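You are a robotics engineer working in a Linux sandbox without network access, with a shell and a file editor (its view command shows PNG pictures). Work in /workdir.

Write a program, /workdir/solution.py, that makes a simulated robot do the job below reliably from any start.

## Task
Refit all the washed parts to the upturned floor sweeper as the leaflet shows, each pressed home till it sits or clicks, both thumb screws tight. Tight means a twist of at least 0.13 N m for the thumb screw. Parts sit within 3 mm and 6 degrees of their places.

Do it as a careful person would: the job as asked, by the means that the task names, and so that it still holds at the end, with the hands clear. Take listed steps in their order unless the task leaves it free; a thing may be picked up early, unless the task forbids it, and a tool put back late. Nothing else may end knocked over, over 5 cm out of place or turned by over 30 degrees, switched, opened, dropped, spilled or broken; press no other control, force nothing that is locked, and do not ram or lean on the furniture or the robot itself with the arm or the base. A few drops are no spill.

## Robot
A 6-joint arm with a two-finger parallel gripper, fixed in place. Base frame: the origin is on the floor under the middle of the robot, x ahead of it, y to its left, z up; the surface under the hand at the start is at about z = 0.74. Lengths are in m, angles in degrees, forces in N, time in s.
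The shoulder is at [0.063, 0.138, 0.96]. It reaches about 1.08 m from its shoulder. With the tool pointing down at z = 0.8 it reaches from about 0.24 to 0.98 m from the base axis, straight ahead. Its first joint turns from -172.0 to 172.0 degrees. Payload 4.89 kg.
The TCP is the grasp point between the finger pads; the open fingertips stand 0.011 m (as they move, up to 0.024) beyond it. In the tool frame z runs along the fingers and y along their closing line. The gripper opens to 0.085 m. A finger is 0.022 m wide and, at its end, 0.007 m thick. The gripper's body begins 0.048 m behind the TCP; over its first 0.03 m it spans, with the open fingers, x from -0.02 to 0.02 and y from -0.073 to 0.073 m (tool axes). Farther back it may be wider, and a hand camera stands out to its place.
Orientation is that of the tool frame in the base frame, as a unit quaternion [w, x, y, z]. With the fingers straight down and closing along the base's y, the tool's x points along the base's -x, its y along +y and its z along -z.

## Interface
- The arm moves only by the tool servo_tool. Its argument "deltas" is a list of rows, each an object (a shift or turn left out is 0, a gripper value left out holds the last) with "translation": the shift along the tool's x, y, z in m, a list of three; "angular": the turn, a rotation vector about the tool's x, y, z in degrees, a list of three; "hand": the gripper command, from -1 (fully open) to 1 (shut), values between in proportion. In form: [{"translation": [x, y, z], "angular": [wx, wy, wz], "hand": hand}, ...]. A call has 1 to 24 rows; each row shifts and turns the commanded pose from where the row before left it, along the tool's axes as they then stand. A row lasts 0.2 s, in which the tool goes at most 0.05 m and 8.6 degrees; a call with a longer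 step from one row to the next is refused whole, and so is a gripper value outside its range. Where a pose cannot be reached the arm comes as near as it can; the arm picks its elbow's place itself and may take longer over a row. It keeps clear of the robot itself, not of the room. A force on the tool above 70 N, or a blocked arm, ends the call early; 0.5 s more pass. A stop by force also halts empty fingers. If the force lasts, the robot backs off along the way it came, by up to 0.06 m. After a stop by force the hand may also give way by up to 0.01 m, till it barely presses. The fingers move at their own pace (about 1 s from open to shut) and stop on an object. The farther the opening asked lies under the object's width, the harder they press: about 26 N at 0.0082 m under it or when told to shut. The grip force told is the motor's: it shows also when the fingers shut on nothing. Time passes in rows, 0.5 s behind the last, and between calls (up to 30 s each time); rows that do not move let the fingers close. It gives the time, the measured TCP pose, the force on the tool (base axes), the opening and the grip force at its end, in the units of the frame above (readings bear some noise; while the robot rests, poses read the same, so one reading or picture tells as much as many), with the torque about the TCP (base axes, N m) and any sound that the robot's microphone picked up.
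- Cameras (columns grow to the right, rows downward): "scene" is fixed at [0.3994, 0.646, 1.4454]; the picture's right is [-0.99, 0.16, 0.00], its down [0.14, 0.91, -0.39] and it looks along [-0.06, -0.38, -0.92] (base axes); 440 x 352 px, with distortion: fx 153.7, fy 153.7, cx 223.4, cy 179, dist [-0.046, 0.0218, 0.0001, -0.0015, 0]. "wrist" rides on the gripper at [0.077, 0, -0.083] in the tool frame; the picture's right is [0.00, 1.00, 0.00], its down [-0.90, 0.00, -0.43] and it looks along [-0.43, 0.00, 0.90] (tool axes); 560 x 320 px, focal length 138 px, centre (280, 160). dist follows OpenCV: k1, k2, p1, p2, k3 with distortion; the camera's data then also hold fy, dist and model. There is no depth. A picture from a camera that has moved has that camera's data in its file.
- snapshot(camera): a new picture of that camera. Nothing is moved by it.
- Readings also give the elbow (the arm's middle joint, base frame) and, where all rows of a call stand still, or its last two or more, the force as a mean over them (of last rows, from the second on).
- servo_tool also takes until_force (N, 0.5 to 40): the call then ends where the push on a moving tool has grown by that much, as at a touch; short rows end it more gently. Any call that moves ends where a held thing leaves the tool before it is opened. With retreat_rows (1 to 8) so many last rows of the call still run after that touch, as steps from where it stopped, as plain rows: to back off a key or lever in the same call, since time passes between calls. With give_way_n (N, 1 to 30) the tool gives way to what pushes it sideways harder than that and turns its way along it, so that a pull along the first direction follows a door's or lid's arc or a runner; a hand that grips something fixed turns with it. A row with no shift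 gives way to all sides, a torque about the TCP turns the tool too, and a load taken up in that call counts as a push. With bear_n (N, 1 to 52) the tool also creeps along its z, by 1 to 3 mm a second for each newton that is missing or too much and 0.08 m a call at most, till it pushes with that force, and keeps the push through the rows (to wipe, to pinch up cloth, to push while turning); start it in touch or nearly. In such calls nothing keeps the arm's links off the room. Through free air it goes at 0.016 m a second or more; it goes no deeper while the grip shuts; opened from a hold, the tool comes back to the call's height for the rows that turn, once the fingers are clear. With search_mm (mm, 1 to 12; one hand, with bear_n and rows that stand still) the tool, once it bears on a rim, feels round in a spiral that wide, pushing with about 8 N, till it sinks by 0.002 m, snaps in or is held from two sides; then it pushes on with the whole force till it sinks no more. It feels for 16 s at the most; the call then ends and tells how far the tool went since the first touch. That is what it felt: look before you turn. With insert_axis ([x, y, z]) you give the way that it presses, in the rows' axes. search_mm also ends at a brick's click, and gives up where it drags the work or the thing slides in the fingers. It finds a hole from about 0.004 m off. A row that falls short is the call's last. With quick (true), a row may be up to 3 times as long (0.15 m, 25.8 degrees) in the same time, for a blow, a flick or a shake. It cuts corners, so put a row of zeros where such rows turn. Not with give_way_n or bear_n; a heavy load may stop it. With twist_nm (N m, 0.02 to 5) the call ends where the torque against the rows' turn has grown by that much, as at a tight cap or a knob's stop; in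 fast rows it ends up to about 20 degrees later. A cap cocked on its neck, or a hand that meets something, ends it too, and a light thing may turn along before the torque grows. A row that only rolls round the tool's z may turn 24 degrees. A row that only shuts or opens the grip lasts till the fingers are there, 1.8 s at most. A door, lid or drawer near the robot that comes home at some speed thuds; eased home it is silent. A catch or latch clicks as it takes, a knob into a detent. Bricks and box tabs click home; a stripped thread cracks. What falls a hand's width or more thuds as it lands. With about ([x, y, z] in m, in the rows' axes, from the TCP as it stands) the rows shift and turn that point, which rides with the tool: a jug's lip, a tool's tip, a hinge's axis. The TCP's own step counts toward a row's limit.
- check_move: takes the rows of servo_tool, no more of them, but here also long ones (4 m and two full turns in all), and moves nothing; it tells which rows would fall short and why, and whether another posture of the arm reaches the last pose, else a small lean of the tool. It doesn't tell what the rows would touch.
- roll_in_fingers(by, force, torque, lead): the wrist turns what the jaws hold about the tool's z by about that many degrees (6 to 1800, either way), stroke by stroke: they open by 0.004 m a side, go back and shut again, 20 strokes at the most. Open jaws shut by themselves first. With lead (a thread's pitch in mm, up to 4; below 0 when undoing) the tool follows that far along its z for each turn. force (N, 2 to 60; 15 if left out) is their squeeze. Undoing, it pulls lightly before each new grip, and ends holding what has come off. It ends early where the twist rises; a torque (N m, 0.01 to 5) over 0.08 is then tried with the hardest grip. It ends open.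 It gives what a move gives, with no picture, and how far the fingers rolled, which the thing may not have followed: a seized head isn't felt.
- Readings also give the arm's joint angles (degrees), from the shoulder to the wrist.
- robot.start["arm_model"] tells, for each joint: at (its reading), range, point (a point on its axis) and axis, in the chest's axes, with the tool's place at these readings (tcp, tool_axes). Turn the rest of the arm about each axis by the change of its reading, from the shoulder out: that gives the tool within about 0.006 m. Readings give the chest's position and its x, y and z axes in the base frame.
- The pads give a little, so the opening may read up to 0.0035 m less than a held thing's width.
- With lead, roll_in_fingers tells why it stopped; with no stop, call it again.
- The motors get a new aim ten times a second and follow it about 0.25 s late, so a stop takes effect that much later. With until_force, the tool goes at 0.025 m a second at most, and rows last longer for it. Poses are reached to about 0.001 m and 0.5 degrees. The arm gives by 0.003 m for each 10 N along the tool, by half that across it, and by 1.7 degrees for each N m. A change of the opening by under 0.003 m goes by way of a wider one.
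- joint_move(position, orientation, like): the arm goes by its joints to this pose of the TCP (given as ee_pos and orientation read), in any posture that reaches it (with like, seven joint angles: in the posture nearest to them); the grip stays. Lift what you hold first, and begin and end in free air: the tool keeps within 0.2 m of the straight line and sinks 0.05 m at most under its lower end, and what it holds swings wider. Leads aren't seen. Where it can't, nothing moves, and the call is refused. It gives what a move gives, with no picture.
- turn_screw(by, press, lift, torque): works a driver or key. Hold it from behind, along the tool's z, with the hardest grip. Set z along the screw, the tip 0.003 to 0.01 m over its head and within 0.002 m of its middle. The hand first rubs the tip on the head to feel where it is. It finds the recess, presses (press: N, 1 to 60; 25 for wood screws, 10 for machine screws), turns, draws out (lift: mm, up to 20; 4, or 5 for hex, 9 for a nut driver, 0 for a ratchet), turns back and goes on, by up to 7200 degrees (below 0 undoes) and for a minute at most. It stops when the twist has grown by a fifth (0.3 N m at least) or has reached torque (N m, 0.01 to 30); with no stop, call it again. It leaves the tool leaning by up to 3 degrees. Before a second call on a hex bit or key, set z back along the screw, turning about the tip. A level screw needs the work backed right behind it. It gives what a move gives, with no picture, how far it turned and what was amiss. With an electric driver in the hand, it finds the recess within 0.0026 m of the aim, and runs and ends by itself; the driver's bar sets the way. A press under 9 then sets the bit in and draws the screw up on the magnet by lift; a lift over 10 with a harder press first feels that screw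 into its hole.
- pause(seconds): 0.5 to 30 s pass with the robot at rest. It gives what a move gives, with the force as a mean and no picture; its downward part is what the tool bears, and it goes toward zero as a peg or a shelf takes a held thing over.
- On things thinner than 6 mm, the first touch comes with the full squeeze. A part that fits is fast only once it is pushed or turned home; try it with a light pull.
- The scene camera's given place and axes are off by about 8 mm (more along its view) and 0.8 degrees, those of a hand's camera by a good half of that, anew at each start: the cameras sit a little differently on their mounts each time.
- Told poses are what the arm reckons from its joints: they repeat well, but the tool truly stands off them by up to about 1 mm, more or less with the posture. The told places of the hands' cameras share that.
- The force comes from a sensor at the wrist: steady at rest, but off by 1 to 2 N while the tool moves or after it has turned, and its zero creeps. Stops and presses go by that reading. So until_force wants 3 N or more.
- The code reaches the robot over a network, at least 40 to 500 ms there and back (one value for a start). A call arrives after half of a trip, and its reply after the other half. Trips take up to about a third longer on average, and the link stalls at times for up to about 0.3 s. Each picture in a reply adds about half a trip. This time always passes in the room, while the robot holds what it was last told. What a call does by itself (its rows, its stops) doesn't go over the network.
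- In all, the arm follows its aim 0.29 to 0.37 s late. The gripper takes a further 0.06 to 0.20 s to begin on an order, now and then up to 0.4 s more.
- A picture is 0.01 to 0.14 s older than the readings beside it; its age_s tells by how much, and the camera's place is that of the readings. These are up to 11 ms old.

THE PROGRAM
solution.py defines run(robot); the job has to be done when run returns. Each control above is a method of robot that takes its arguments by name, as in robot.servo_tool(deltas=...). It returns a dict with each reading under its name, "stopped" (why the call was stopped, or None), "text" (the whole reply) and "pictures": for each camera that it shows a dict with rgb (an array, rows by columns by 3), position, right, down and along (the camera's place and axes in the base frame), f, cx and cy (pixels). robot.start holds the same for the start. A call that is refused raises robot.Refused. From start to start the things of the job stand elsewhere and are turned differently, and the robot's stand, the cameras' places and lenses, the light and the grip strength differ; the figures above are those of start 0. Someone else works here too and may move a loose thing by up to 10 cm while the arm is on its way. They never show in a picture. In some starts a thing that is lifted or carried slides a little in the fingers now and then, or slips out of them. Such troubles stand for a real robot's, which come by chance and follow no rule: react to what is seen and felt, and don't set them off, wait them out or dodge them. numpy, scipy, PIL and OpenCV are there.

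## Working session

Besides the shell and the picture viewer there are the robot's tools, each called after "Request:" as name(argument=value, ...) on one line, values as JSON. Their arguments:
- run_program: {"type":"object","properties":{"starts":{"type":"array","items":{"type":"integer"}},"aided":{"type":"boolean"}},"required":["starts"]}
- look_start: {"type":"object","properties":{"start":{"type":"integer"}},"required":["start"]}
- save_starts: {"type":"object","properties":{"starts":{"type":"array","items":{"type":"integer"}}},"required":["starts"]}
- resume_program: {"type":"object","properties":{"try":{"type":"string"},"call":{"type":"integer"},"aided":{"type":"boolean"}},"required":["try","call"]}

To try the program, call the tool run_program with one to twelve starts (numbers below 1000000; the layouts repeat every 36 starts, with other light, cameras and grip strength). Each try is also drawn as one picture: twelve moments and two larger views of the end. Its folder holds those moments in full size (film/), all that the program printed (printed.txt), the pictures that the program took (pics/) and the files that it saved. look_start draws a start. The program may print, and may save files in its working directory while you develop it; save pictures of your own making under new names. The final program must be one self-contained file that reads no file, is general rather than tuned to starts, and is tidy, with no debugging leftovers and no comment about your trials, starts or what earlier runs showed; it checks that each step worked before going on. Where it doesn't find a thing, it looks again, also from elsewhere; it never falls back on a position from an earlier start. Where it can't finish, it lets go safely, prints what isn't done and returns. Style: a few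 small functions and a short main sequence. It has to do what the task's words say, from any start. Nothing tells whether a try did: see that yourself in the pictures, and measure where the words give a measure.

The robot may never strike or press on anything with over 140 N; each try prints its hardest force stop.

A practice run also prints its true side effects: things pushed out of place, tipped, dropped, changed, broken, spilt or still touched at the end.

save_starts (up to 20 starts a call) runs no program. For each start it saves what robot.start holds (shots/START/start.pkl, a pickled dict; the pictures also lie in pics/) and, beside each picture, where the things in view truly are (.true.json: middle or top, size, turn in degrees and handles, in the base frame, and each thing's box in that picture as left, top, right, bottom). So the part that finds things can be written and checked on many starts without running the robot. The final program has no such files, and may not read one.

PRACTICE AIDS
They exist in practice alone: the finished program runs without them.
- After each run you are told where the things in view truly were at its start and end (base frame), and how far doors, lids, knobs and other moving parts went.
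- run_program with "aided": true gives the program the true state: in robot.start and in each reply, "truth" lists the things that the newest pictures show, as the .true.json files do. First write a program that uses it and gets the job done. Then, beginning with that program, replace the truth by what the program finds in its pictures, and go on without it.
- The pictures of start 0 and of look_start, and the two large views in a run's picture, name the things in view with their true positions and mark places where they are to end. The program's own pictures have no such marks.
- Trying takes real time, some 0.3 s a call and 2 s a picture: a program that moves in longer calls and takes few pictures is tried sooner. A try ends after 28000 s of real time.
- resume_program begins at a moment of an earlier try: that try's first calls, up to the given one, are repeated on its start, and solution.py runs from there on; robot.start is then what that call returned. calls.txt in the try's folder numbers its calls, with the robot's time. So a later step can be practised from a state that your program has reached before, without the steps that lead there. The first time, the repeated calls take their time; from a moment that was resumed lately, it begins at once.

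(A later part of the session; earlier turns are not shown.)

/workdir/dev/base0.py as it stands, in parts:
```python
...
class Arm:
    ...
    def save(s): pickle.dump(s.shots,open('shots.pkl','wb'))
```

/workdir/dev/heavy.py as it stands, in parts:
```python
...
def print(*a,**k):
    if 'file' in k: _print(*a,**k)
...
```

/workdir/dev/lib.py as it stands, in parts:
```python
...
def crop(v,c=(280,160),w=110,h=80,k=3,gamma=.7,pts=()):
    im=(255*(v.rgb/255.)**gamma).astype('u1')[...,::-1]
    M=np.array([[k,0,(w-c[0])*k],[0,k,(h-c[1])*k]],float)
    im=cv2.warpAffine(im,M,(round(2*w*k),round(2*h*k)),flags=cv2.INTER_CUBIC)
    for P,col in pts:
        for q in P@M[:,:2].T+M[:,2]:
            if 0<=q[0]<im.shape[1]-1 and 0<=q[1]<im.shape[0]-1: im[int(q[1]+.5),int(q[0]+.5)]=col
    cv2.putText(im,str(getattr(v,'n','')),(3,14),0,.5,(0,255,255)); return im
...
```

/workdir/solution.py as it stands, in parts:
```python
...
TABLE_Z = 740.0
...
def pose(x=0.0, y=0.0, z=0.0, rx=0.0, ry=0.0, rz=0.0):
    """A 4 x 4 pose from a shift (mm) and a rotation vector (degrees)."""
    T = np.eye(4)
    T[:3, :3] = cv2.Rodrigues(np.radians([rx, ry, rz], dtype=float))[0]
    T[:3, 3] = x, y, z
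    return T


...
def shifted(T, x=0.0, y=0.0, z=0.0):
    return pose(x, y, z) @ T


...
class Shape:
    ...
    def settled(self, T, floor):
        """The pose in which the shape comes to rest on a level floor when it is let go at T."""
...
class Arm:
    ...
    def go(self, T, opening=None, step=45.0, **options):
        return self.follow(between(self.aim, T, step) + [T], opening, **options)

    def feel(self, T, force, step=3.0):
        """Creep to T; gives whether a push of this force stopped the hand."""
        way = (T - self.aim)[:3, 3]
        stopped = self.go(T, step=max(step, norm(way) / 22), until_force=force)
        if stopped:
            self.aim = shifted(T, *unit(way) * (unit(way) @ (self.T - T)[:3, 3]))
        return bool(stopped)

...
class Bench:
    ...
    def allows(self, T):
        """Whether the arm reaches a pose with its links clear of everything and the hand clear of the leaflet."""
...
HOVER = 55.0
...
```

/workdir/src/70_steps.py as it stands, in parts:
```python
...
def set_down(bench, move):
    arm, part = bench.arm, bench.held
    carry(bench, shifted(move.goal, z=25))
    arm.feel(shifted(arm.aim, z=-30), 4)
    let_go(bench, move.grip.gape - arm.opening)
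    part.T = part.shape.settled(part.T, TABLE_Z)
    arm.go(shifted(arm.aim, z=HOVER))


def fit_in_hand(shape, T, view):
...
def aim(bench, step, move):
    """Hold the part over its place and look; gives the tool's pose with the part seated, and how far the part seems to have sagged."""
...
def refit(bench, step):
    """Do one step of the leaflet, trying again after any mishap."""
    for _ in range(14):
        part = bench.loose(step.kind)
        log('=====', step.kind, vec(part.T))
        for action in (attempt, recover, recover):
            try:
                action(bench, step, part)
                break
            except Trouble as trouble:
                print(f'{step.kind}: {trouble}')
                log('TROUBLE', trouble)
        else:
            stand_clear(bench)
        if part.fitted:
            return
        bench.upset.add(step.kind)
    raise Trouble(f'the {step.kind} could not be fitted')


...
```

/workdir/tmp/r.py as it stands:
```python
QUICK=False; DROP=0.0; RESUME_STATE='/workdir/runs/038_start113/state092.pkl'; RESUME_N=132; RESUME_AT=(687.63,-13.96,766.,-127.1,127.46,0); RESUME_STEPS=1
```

```bash
cd /workdir && cat src/20_models.py; ls runs | tail -5; grep -n "grip \|TROUBLE\|=====" runs/039*/log.txt | head -20
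```

```text
# ---------------------------------------------------------------- the things of the job

POCKETS = [  # width, length, x, y, depth
    (111, 51, 0, 102, 32), (119, 13, 0, 63, 9), (178, 60, 0, 16, 18), (32, 76, 118, 16, 28), (32, 76, -118, 16, 28),
    (69, 38, 0, -62, 25), (31, 31, 0, -121, 14), (6, 6, 64, -62, 20), (6, 6, -64, -62, 20)]
WELLS = [(136, 44, 0, 16, 40), (17, 29, 79.5, 16, 30), (17, 29, -79.5, 16, 30)]
MOUTHS = Shape(*[box(w, d, 0, 0.01, 'black', x, y) for w, d, x, y, _ in POCKETS], spacing=FAR)
SWEEPER = Shape(prism(arc(147.8), -PLATE, 0, 'white'), *MOUTHS.prisms, spacing=3.0, holed=True)
BODY = Shape(prism(arc(150), -PLATE, 0, 'white'), *[box(6, 6, 0, 10, 'white', s * 84, -106) for s in SIDES], spacing=FAR)
HOLLOWS = Shape(*[box(w, d, -depth, 500, 'black', x, y) for w, d, x, y, depth in POCKETS + WELLS], spacing=FAR)
WRIST = Shape(box(70, 50, -110, -68, 'black', x=63), prism(arc(44)[::2], -190, -90, 'black'), spacing=8.0)  # with its camera
SHEET = pose(z=5, rx=60)  # the sheet in the frame of the leaflet's stand
LEAFLET = Shape(moved(SHEET, box(420, 300, -2, 0, 'white', y=150)), box(420, 193, 0, 4, 'white', y=94.5),
                prism([(2, 4), (120, 208), (170, 4)], -130, 130, 'white', 0), spacing=6.0)
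LEAFLET_PICTURES = [(u, v, 31) for u in (-161, -80, 0, 81, 161) for v in (128, 216)] + [
    (-161, 43, 31), (-40, 49, 40), (120, 45, 34)]

SHAPES = {
    'bearing': Shape(box(16, 28, 0, 14, 'yellow'), *[
        prism([(s * 14, 14), (s * 14, 28), (s * 7.5, 28), (s * 4.5, 24), (s * 4.5, 14)], -8, 8, 'yellow', 0)
        for s in SIDES], spacing=1.5),
    'roller': Shape(prism(arc(15.6), -62, 62, 'orange', 0), *[solid for s in SIDES for solid in (
        prism(arc(17), s * 62, s * 66, 'orange', 0), prism(arc(4)[::3], s * 66, s * 86, 'steel', 0))], most=7),
    'guard': Shape(*[solid for s in SIDES for solid in (
        box(192, 14.5, 8, 12, 'black', y=s * 28.75), box(27, 43, 8, 12, 'black', x=s * 82.5),
        box(177, 8, 0, 8, 'black', y=s * 25.5), box(19.5, 43, 0, 8, 'black', x=s * 78.75),
        box(12, 24, 12, 26, 'orange', x=s * 82))], spacing=3.0),
    'wiper': Shape(box(118, 12, 0, 9, 'white'), box(114, 4, 9, 26, 'white')),
    'cup': Shape(box(3, 44, 3, 30, 'teal'), box(104, 44, 0, 3, 'teal'), box(104, 44, 3, 3.01, 'wood'), *[solid for s in SIDES for solid in (
        box(110, 3, 0, 44, 'teal', y=s * 23.5), box(3, 44, 0, 44, 'teal', x=s * 53.5))], spacing=3.0),
    'battery': Shape(block(68, 37, 0, 37, 2.5, 'green'), box(56, 26, 37, 37.01, 'white')),
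    'filter': Shape(box(48.6, 42, 0, 19, 'yellow'), box(42.6, 36, 19, 19.01, 'white'), box(12, 18, 19.01, 35, 'yellow')),
    'lid': Shape(box(110, 50, 5, 13, 'teal'), box(103, 43, 0, 5, 'teal')),
    'cover': Shape(box(76, 45, 0, 15, 'black'), *[solid for s in SIDES for solid in (
        box(36, 22, 0, 4, 'black', x=s * 56), prism(arc(4, s * 64), 4, 4.01, 'wood'))]),
    'screw': Shape(prism(arc(11.9), 20, 32, 'red'), prism(arc(6.5)[::2], 13, 20, 'red'), prism(arc(2.5)[::3], 0, 13, 'steel')),
    'caster': Shape(block(30, 30, 0, 25, 1.6, 'white'), prism(arc(12.2, 0, 30), -7, 7, 'black', 0),
                    prism(arc(7.4, 0, 30), -7.2, 7.2, 'white', 0), spacing=1.5),
    'wheel': Shape(box(31, 75, 0, 30, 'blue'), prism(arc(28, 0, 30, True), -9, 9, 'black', 0),
                   prism(arc(18.4, 0, 30, True), -9.2, 9.2, 'white', 0)),
    'brush': Shape(prism(arc(11), 0, 16, 'green'), *[
        moved(pose(rz=a) @ pose(z=7.3, ry=-22), solid) for a in (30, 150, 270) for solid in (
            box(12, 4, -2, 2, 'green', x=15), prism([(21, -1.8), (37, -3.5), (37, 3.5), (21, 1.8)], -0.6, 0.6, 'black'))],
        prism(arc(3.6)[::2], -0.01, 0, 'black')),
    'tray': Shape(box(200, 88, 0, 20, 'white'), box(172, 46, 20, 20.01, 'wood', y=19.5), spacing=3.0),
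}
IN_TRAY = {'roller': 5.3, 'screw': 4, 'tray': 0}  # how high things lie in the roller's tray, where that isn't its top

PINCHES = {  # where the pads take each kind of part, the best first: a turn about z, then x, y and z, and the width along y
    'bearing': [(0, 3.5, 0, 24.5, 28), (0, -3.5, 0, 24.5, 28), (0, 0, 0, 14, 28), (90, 0, 0, 10, 16)],
    'roller': [(0, 0, 0, 1, 34)],
    'guard': [(0, x, 0, 11.5, 72) for x in (0, 40, -40)] + [(90, x, y, 6, 27) for x in (-8, 8) for y in (-82.5, 82.5)],
    'wiper': [(0, 0, 0, 19, 4), (0, 0, 0, 6, 12)],
    'cup': [(0, 0, 0, z, 50) for z in (38, 22, 10)],
    'battery': [(turn, 0, 0, z, width) for z in (30, 18) for turn, width in ((0, 37), (90, 68))],
    'filter': [(90, 0, 0, 28, 12), (0, 0, 0, 28, 18)] + [
        (turn, x, 0, 12, width) for x in (0, -17, 17) for turn, width in ((0, 42), (90, 48.6))],
    'lid': [(0, 0, 0, 10, 50), (0, 0, 0, 0.5, 50)],
    'cover': [(0, 0, 0, 8, 45), (90, 0, 0, 11.5, 76), (0, 0, 0, 2.5, 45)],
    'screw': [(turn + 7.5, 0, 0, 26.5, 24) for turn in range(0, 180, 15)],
    'caster': [(90, 0, 0, 20, 30), (0, 0, 0, 20, 30)],
    'wheel': [(90, 0, 0, 25, 31), (0, 0, 0, 24, 75)],
    'brush': [(turn, 7.7, 0, 9, 23.5) for turn in (30, 150, 270)],
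}
TURNS = {'screw': 15, 'brush': 120}  # the turn after which a part looks the same, where that isn't 180
FLAT = {'lid': 68, 'cover': 68, 'guard': 76}  # stood on an edge at this angle, a flat part tips onto its foot
CLICKING = ('guard', 'wiper', 'cup', 'lid', 'caster', 'wheel', 'brush')

# A step gives the part's place on the plate; the heights over that place at which the part first meets the sweeper (entry)
# and is safely guided (inside); and how high (top) and where along its length (presses) it is pressed.
Step = namedtuple('Step', 'kind place entry inside top presses')
STEPS = [  # in the leaflet's order
    *[Step('bearing', (s * 79.5, 16, -30), 30, 8, 28.3, [-s * 3.5]) for s in SIDES],
    Step('roller', (0, 16, -12), 29, 9, 16.6, [0]),
    Step('guard', (0, 16, -8), 8, 5, 26, [-82, 82]),
    Step('wiper', (0, 63, -8), 8, 5, 26, [0]),
    Step('cup', (0, 102, -32), 32, 26, 30, [0]),
    Step('battery', (0, -62, -26), 26, 20, 37, [0]),
    *[Step('filter', (s * 26.6, 102, -28), 40, 15, 35, [0]) for s in SIDES],
    Step('lid', (0, 102, 8), 5, 2.8, 13.3, [0]),
    Step('cover', (0, -62, 0), 11, 6, 15, [0]),
    *[Step('screw', (s * 64, -62, -9), 13, 7.3, 32, [0]) for s in SIDES],
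    Step('caster', (0, -121, -12), 12, 8, 42.8, [0]),
    *[Step('wheel', (s * 118, 16, -28), 28, 22, 59, [0]) for s in SIDES],
    *[Step('brush', (s * 84, -106, 0), 10, 6, 16.2, [0]) for s in SIDES]]


@lru_cache(maxsize=None)
def attitudes(kind, by_hand=False):
    """The ways in which a part can rest on a floor, upright first, with its middle over the origin.

    By hand it can also be stood on end or, if it's flat, on an edge.
    """
    shape, ways = SHAPES[kind], {}
    tips = [0] if kind in ('roller', 'tray') else (0, 180, 90, 60, 125)
    poses = [shape.settled(pose(rx=tip) @ pose(rz=turn), 0) for tip, turn in product(tips, (0, 90, 180))]
    if by_hand and kind in FLAT:
        poses = [T for T in poses if abs(T[2, 2]) > 0.9] + [pose(ry=s * FLAT[kind]) @ pose(rz=-PINCHES[kind][-1][0]) for s in SIDES]
    for T in poses:
        heights = apply(T, shape.corners)[:, 2]
        if np.ptp(heights) < (160 if by_hand else 21 + 1.5 * shape.corners[:, 2].max()):
            ways.setdefault((round(4 * T[2, 2]), round(np.ptp(heights))), shifted(T, *-apply(T, shape.middle)[:2], -heights.min()))
    return list(ways.values())


@lru_cache(maxsize=None)
def tumbles(kind):
    """Rotation vectors, some 20 degrees apart, of all the ways in which a part can be turned."""
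    leans = 20 * grid(range(-9, 10), range(-9, 10))
    return [turn_of(pose(0, 0, 0, *lean) @ pose(rx=flip) @ pose(rz=spin))
            for lean, flip, spin in product(leans[norm(leans) < 91], (0, 180), range(0, TURNS.get(kind, 180), 20))]


@lru_cache(maxsize=1)
def assembly(count):
    """The sweeper as it looks after so many steps. Its rounded rim gives no sharp edge."""
    parts = [moved(pose(*step.place), solid) for step in STEPS[:count] for solid in SHAPES[step.kind].prisms]
    return Shape(*SWEEPER.prisms, *parts, spacing=3.0, most=16, blunt=1)
038_start110
038_start111
038_start112
038_start113
039_start113
1:===== guard [ 687.63  -13.96  766.    127.1  -127.46   -0.  ]
7:grip guard 414.36 False [ 82.5    2.52 -10.66 -97.52  97.52  45.48] [687.51 -21.22 773.     0.   110.82 141.84]
18:===== guard [ 687.62  -13.32  740.      0.      0.   -179.95]
32:grip guard 418.46 False [-82.5    2.52 -10.66 -97.52  97.52  45.48] [857.39 148.32 773.     0.   110.82 141.84]
39:TROUBLE it slipped out of the fingers
50:===== guard [790.24 106.65 750.99  19.51  19.71  84.63]
65:grip guard 151.36 True [  0.    -0.    21.97   0.    -0.   180.  ] [  0.  16.  -8.   0.  -0. 180.]
107:TROUBLE it would not go in
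109:grip guard 315.94 False [  0.    -0.    21.97   0.    -0.   180.  ] [150.83 722.56 740.     0.     0.   180.  ]
123:===== guard [152.44 721.13 766.   180.     0.5    0.  ]
137:grip guard 669.24 False [   0.      0.      1.03 -180.      0.      0.  ] [857.39 156.18 766.   166.3   68.88   0.  ]
148:===== guard [ 857.05  154.92  766.   -166.22  -69.08   -0.  ]
162:grip guard 414.37 False [ 82.5   -2.52 -10.66  97.52  97.52 -45.48] [857.39 148.32 773.   -76.     0.    -0.  ]
173:===== guard [857.58 156.14 740.     0.     0.     0.19]
188:grip guard 414.77 False [ 82.5    2.52 -10.66 -97.52  97.52  45.48] [857.39 148.32 773.     0.   110.82 141.84]
200:===== guard [857.96 156.33 740.    -0.     0.   179.99]
214:grip guard 414.45 False [ 82.5   -2.52 -10.66  97.52  97.52 -45.48] [857.39 148.32 773.   -76.     0.    -0.  ]
225:===== guard [857.76 155.95 740.     0.    -0.     0.47]
239:grip guard 414.75 False [ 82.5    2.52 -10.66 -97.52  97.52  45.48] [857.39 148.32 773.     0.   110.82 141.84]
250:===== guard [857.06 156.17 740.    -0.     0.   179.82]
```

```bash
cd /workdir && cat > tmp/e.py <<'P'
from dev.sub import *
sub('70_steps.py',"""    part.T = part.shape.settled(part.T, TABLE_Z)
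    arm.go(shifted(arm.aim, z=HOVER))
""","""    part.T = part.shape.settled(part.T, TABLE_Z)
    unhooked = arm.aim @ pose(z=-HOVER)  # a finger may be inside the guard's frame
    arm.go(unhooked if part.kind == 'guard' and bench.allows(unhooked) else shifted(arm.aim, z=HOVER))
""")
P
./py tmp/e.py; bash build.sh dev/log.py dev/resume.py tmp/r.py; sed -i 's/for _ in range(14):/for _ in range(6):/' solution.py; grep -n "range(6)" solution.py
```

```text
1484:    for _ in range(6):
```

Request:
resume_program(try="038_start113", call=132, aided=true)

```text
start 113: the program ran to its end; ended at 928 s after 147 calls; force stops 0; side effects: none; picture: runs/040_start113/film.png
truly, at the start (base frame, m): floor sweeper body middle [0.44, 0.401, 0.776], turned -45.0 degrees; roller bearing middle [0.325, 0.8, 0.754], turned 34.0 degrees; roller bearing middle [0.417, 0.698, 0.754], turned -178.0 degrees; brush roller middle [0.123, 0.789, 0.757], turned -28.0 degrees; battery pack middle [0.36, 0.892, 0.758], turned 144.0 degrees; battery cover middle [0.248, 0.592, 0.747], turned -48.0 degrees; pleated filter middle [0.525, 0.158, 0.757], turned -44.0 degrees; pleated filter middle [0.402, 0.78, 0.757], turned 178.0 degrees; wheel unit middle [0.733, 0.216, 0.769], turned -116.0 degrees; corner brush middle [0.277, 0.683, 0.751], turned -62.0 degrees; thumb screw middle [0.203, 0.435, 0.756], turned -91.0 degrees; wheel unit middle [0.676, 0.322, 0.769], turned -61.0 degrees; corner brush middle [0.774, 0.291, 0.751], turned -79.0 degrees; thumb screw middle [0.178, 0.523, 0.76], turned -140.0 degrees; roller guard middle [0.612, 0.044, 0.753], turned 133.0 degrees; wiper strip middle [0.573, 0.212, 0.753], turned -50.0 degrees
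truly, at the end (base frame, m): floor sweeper body middle [0.438, 0.403, 0.776], turned -47.0 degrees; brush roller middle [0.45, 0.414, 0.79], turned 133.0 degrees; battery pack middle [0.36, 0.892, 0.758], turned 144.0 degrees; pleated filter middle [0.525, 0.158, 0.757], turned -44.0 degrees; pleated filter middle [0.402, 0.78, 0.757], turned 178.0 degrees; wheel unit middle [0.733, 0.216, 0.77], turned -116.0 degrees; corner brush middle [0.277, 0.683, 0.751], turned -62.0 degrees; wheel unit middle [0.676, 0.322, 0.769], turned -61.0 degrees; corner brush middle [0.774, 0.291, 0.751], turned -79.0 degrees; thumb screw middle [0.178, 0.523, 0.76], turned -140.0 degrees; roller guard middle [0.869, 0.144, 0.753], turned 143.0 degrees; wiper strip middle [0.573, 0.212, 0.753], turned -50.0 degrees; front caster middle [0.223, 0.799, 0.761], turned 34.0 degrees; dust cup middle [0.611, 0.255, 0.762], turned -51.0 degrees; dust cup lid middle [0.724, 0.103, 0.746], turned 135.0 degrees
guard: it would not go in
Stopped the guard could not be fitted
```

```bash
cd /workdir; grep -n "grip \|TROUBLE\|=====\|recheck\|slid\|off" runs/040*/log.txt | cut -c1-220 | head -50
```

```text
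1:===== guard [ 687.63  -13.96  766.    127.1  -127.46   -0.  ]
6:recheck guard 0.75 [-0.82 -0.56  0.    0.   -0.    0.18] TRUE [-0.1  0.2 13. ] yaw 0.3 tilt 180 foot -62
7:grip guard 414.36 False [ 82.5    2.52 -10.66 -97.52  97.52  45.48] [687.51 -21.22 773.     0.   110.82 141.84]
18:===== guard [ 687.81  -13.62  740.      0.      0.   -179.86]
32:recheck guard 0.71 [  10.97   14.     -0.     -0.     -0.   -142.95] TRUE [0.5 0.4 5. ] yaw -0.2 tilt 174 foot -80
33:grip guard 0.09 True [-0.    0.   21.97  0.   -0.    0.  ] [ 0. 16. -8.  0.  0.  0.]
42:slid [0.62 0.02 0.   0.   0.   0.01] TRUE [-1.   0.4  4.7] yaw -0.3 tilt 175 foot -3
46:end 3.59 off [ -0.14  -0.   -14.3   -0.22   0.09  -0.08]
48:off [  0.28   0.   -13.7   -0.18  -0.42   0.43]
53:slid [ 0.09 -0.   -3.06 -0.   -0.    0.01] TRUE [-0.2  0.9  8.7] yaw -0.2 tilt 180 foot 4
57:end 3.59 off [  0.02   0.21 -14.1    0.31  -0.13  -0.18]
59:off [ -0.47   0.28 -13.5   -0.24   0.35  -1.05]
64:slid [ 0.26 -0.04 -3.48 -0.   -0.    0.01] TRUE [-0.3  0.   9.3] yaw -0.6 tilt 180 foot 5
68:end 3.59 off [ -0.96  -0.1  -14.5    0.18  -0.45   0.31]
70:off [  4.05   4.37 -13.     0.25   0.02   0.42]
72:TROUBLE it would not go in
74:grip guard 215.69 False [-0.    0.   21.97  0.   -0.    0.  ] [150.83 722.56 740.     0.     0.     0.  ]
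86:recheck guard 1.26 [  1.47  -0.64  26.   180.     0.39   0.  ] 
87:recheck caster 1.35 [ 0.21 -0.3  -0.   -0.    0.    1.14] 
88:===== guard [152.01 721.54 766.   180.     0.57   0.  ]
101:recheck guard 1.0 [-0.48 -0.18  0.   -0.    0.    0.38] 
102:grip guard 569.26 False [   0.      0.      1.03 -180.      0.      0.  ] [857.39 156.18 766.   166.3   68.88   0.  ]
113:===== guard [ 858.17  156.24  766.   -166.19  -69.14   -0.  ]
126:recheck guard 0.92 [-1.39  1.    0.   -0.    0.   -0.23] TRUE [ 0.4 -0.2 13. ] yaw -0.4 tilt 180 foot -62
127:grip guard 414.37 False [ 82.5   -2.52 -10.66  97.52  97.52 -45.48] [857.39 148.32 773.   -76.     0.    -0.  ]
138:===== guard [857.74 156.94 740.     0.    -0.     0.01]
151:recheck guard 0.81 [   9.85   -8.48   26.   -173.2    48.99    0.  ] TRUE [-0.8 -0.2 13. ] yaw 0.6 tilt 180 foot -62
152:grip guard 414.44 False [ 82.5    2.52 -10.66 -97.52  97.52  45.48] [857.39 148.32 773.     0.   110.82 141.84]
163:===== guard [857.92 155.61 740.     0.    -0.   179.81]
176:recheck guard 0.88 [  10.2   -11.51   26.   -178.02  -26.64    0.  ] TRUE [ 0.5  1.  13. ] yaw 0.2 tilt 180 foot -62
177:grip guard 414.47 False [-82.5    2.52 -10.66 -97.52  97.52  45.48] [857.39 148.32 773.     0.   110.82 141.84]
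```

View /workdir/runs/040_start113/film.png

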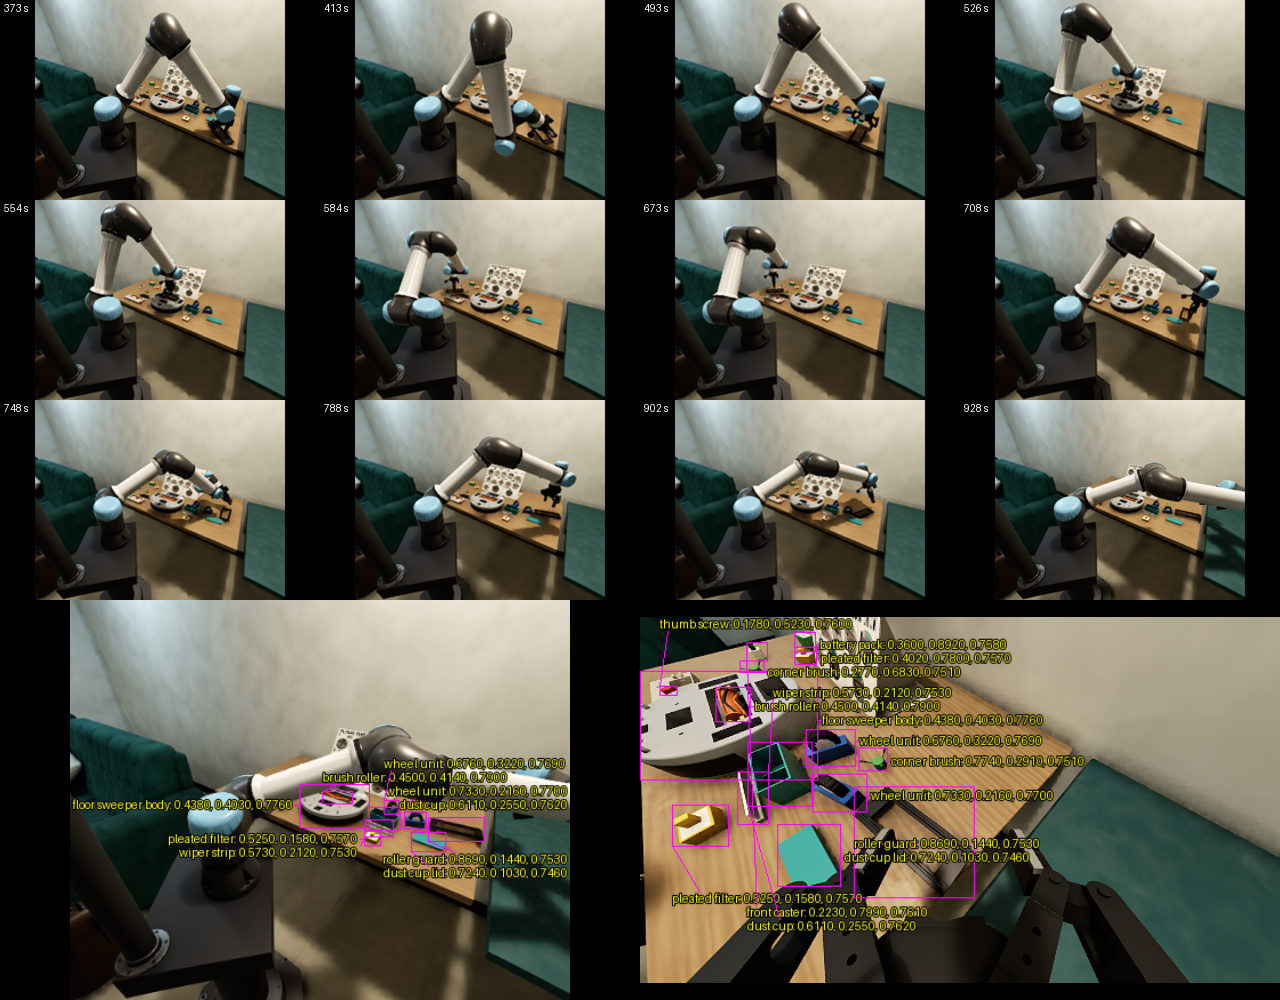

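```bash
cd /workdir && sed -n 7,18p runs/040*/log.txt | cut -c1-200; sed -n 127,138p runs/040*/log.txt | cut -c1-200; ls runs/040*/film runs/039*/film; ./py - <<'P'
from PIL import Image
import glob
fs=sorted(glob.glob('/workdir/runs/040_start113/film/*.png'))
print(Image.open(fs[0]).size)
P
```

```text
grip guard 414.36 False [ 82.5    2.52 -10.66 -97.52  97.52  45.48] [687.51 -21.22 773.     0.   110.82 141.84]
  #137 servo 24  p [685.6 -95.  831. ] F [ 5.9  3.6 -0.4] w 37.7 g 0.0  
  #138 servo 12 {'until_force': 6} p [685.5 -95.2 776.5] F [-0.1  0.2 -0.1] w 37.7 g 0.1  
  #139 servo 2  p [685.5 -95.1 776.5] F [-0.3  0.2  0.2] w 26.6 g 35.0  
in hand 0.1 -0.36
  #140 servo 4  p [685.6 -95.3 831.8] F [ 0.  -0.1 -1. ] w 26.6 g 34.7  
  #141 servo 24  p [614.8 -39.1 862.9] F [-4.4 -4.  -1.3] w 26.6 g 35.0  
  #142 servo 8  p [605.2 -32.3 797.3] F [-5.6 -4.3 -1.2] w 26.6 g 35.2  
  #143 servo 12 {'until_force': 4} p [605.3 -32.2 771.6] F [0.  0.1 0.8] w 26.6 g 34.6 STOP12 
  #144 servo 2  p [605.3 -32.2 771.6] F [-0.1  0.2 -0.2] w 36.6 g 0.0  
  #145 servo 3  p [604.9 -77.2 804.1] F [ 0.1  0.5 -0.3] w 36.6 g 0.1  
===== guard [ 687.81  -13.62  740.      0.      0.   -179.86]
grip guard 414.37 False [ 82.5   -2.52 -10.66  97.52  97.52 -45.48] [857.39 148.32 773.   -76.     0.    -0.  ]
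  #226 servo 12  p [914.1 215.  831.1] F [-4.5 -1.6  1.8] w 37.7 g 0.1  
  #227 servo 12 {'until_force': 6} p [913.9 214.6 776.7] F [-0.1  0.1 -0.4] w 37.7 g 0.1  
  #228 servo 2  p [913.9 214.6 776.9] F [-0.3  0.  -0.1] w 26.6 g 35.6  
in hand 0.33 -0.03
  #229 servo 4  p [914.5 214.6 831.6] F [ 0.1  0.3 -1.3] w 26.6 g 34.1  
  #230 servo 24  p [940.2 137.4 862.9] F [-2.9 -2.6 -2.2] w 26.6 g 34.5  
  #231 servo 5  p [940.3 137.3 797.2] F [-3.  -3.2 -2.2] w 26.6 g 34.9  
  #232 servo 12 {'until_force': 4} p [940.2 137.8 771.5] F [ 0.  -0.1  1.1] w 26.6 g 34.6 STOP12 
  #233 servo 2  p [940.2 137.8 771.5] F [ 0.2 -0.1  0.1] w 36.6 g 0.0  
  #234 servo 3  p [940.7  92.9 803.4] F [ 0.3  0.1 -0.4] w 36.6 g 0.0  
===== guard [857.74 156.94 740.     0.    -0.     0.01]
runs/039_start113/film:
00_0s.png
01_45s.png
02_71s.png
03_142s.png
04_184s.png
05_264s.png
06_357s.png
07_552s.png
08_745s.png
09_1181s.png
10_1381s.png
11_1613s.png

runs/040_start113/film:
00_373s.png
01_413s.png
02_493s.png
03_526s.png
04_554s.png
05_584s.png
06_673s.png
07_708s.png
08_748s.png
09_788s.png
10_902s.png
11_928s.png
(640, 400)
```

```bash
cd /workdir && cat > tmp/v.py <<'P'
from PIL import Image
import glob
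fs=sorted(glob.glob('/workdir/runs/040_start113/film/*.png'))
W=Image.new('RGB',(1200,800))
for n,i in enumerate((1,7,8,10)):
    im=Image.open(fs[i]).crop((380,150,560,270) if i!=1 else (370,190,550,310)).resize((600,400),Image.LANCZOS)
    W.paste(im,(n%2*600,n//2*400))
W.save('/workdir/tmp/a.png')
P
./py tmp/v.py
```

```text
(no output)
```

View /workdir/tmp/a.png

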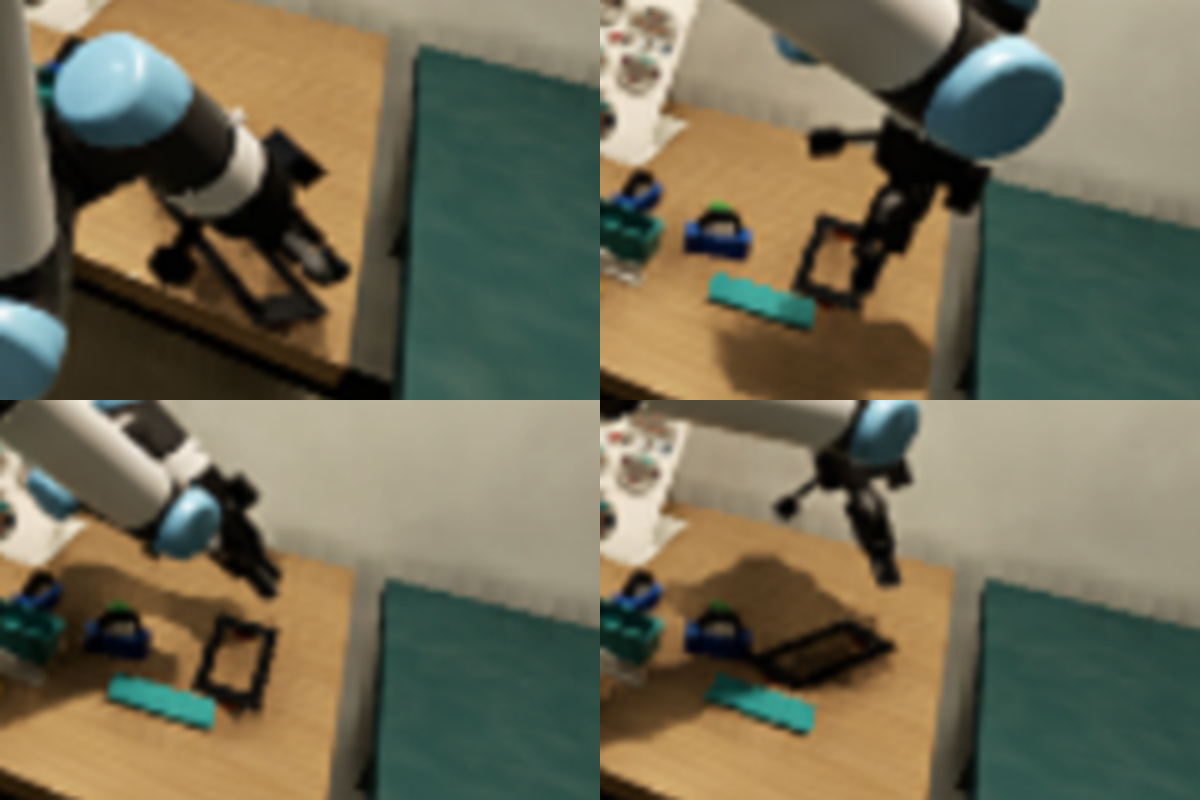

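```bash
cd /workdir && cat > tmp/e.py <<'P'
from dev.sub import *
sub('70_steps.py',"""    unhooked = arm.aim @ pose(z=-HOVER)  # a finger may be inside the guard's frame
    arm.go(unhooked if part.kind == 'guard' and bench.allows(unhooked) else shifted(arm.aim, z=HOVER))
""","""    unhooked = shifted(arm.aim, *-70 * arm.aim[:2, 2])  # a finger may be inside the guard's frame
    if part.kind == 'guard' and bench.allows(unhooked):
        arm.feel(unhooked, 8)
    arm.go(shifted(arm.aim, z=HOVER))
""")
P
./py tmp/e.py; bash build.sh dev/log.py dev/resume.py tmp/r.py; sed -i 's/for _ in range(14):/for _ in range(3):/' solution.py; grep -n "unhooked" solution.py; grep -n "def unit" -A3 solution.py
```

```text
1291:    unhooked = shifted(arm.aim, *-70 * arm.aim[:2, 2])  # a finger may be inside the guard's frame
1292:    if part.kind == 'guard' and bench.allows(unhooked):
1293:        arm.feel(unhooked, 8)
76:def unit(v):
77-    return v / np.maximum(norm(v), 1e-12)[..., None]
78-
79-
```

Request:
resume_program(try="038_start113", call=132, aided=true)

```text
start 113: the program ran to its end; ended at 539 s after 46 calls; force stops 0; side effects: none; picture: runs/041_start113/film.png
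truly, at the start (base frame, m): floor sweeper body middle [0.44, 0.401, 0.776], turned -45.0 degrees; roller bearing middle [0.325, 0.8, 0.754], turned 34.0 degrees; roller bearing middle [0.417, 0.698, 0.754], turned -178.0 degrees; brush roller middle [0.123, 0.789, 0.757], turned -28.0 degrees; battery pack middle [0.36, 0.892, 0.758], turned 144.0 degrees; battery cover middle [0.248, 0.592, 0.747], turned -48.0 degrees; pleated filter middle [0.525, 0.158, 0.757], turned -44.0 degrees; pleated filter middle [0.402, 0.78, 0.757], turned 178.0 degrees; wheel unit middle [0.733, 0.216, 0.769], turned -116.0 degrees; corner brush middle [0.277, 0.683, 0.751], turned -62.0 degrees; thumb screw middle [0.203, 0.435, 0.756], turned -91.0 degrees; wheel unit middle [0.676, 0.322, 0.769], turned -61.0 degrees; corner brush middle [0.774, 0.291, 0.751], turned -79.0 degrees; thumb screw middle [0.178, 0.523, 0.76], turned -140.0 degrees; roller guard middle [0.612, 0.044, 0.753], turned 133.0 degrees; wiper strip middle [0.573, 0.212, 0.753], turned -50.0 degrees
truly, at the end (base frame, m): floor sweeper body middle [0.44, 0.401, 0.776], turned -45.0 degrees; roller bearing middle [0.395, 0.468, 0.786], turned 135.0 degrees; brush roller middle [0.452, 0.412, 0.79], turned 135.0 degrees; battery pack middle [0.36, 0.892, 0.758], turned 144.0 degrees; battery cover middle [0.248, 0.592, 0.747], turned -48.0 degrees; pleated filter middle [0.525, 0.158, 0.757], turned -44.0 degrees; pleated filter middle [0.402, 0.78, 0.757], turned 178.0 degrees; wheel unit middle [0.733, 0.216, 0.769], turned -116.0 degrees; thumb screw middle [0.203, 0.435, 0.756], turned -91.0 degrees; wheel unit middle [0.676, 0.322, 0.769], turned -61.0 degrees; roller guard middle [0.451, 0.412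, 0.807], turned -45.0 degrees; wiper strip middle [0.573, 0.212, 0.753], turned -50.0 degrees; front caster middle [0.223, 0.799, 0.761], turned 34.0 degrees; dust cup middle [0.611, 0.255, 0.762], turned -51.0 degrees; dust cup lid middle [0.727, 0.107, 0.746], turned 140.0 degrees; leaflet middle [0.664, 0.649, 0.873], turned -48.0 degrees
```

```bash
cd /workdir && grep -n "grip \|TROUBLE\|recheck" runs/041*/log.txt | cut -c1-200; ./final.sh; rm -rf tmp/src_042; cp -r src tmp/src_042; cp solution.py tmp/solution_042.py; grep -n "log\b\|truth\|QUICK\|Spy\|note(\|keep(\|open(" solution.py; python3 -m pyflakes solution.py 2>&1 | head
```

```text
6:recheck guard 0.76 [-1.04 -0.61  0.    0.   -0.    0.19] TRUE [ 0.1  0.2 13. ] yaw 0.3 tilt 180 foot -62
7:grip guard 414.36 False [ 82.5    2.52 -10.66 -97.52  97.52  45.48] [687.51 -21.22 773.     0.   110.82 141.84]
33:recheck guard 1.26 [  -1.63   34.58   -0.      0.      0.   -174.44] TRUE [-0.2  0.1 13. ] yaw -0.1 tilt 0 foot -62
34:grip guard 0.09 True [-0.    0.   21.97  0.   -0.    0.  ] [ 0. 16. -8.  0.  0.  0.]
1496 lines, longest 146
364:        return edge_field(np.log(self.smooth + 15), 1.0)
python3.13: No module named pyflakes
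```

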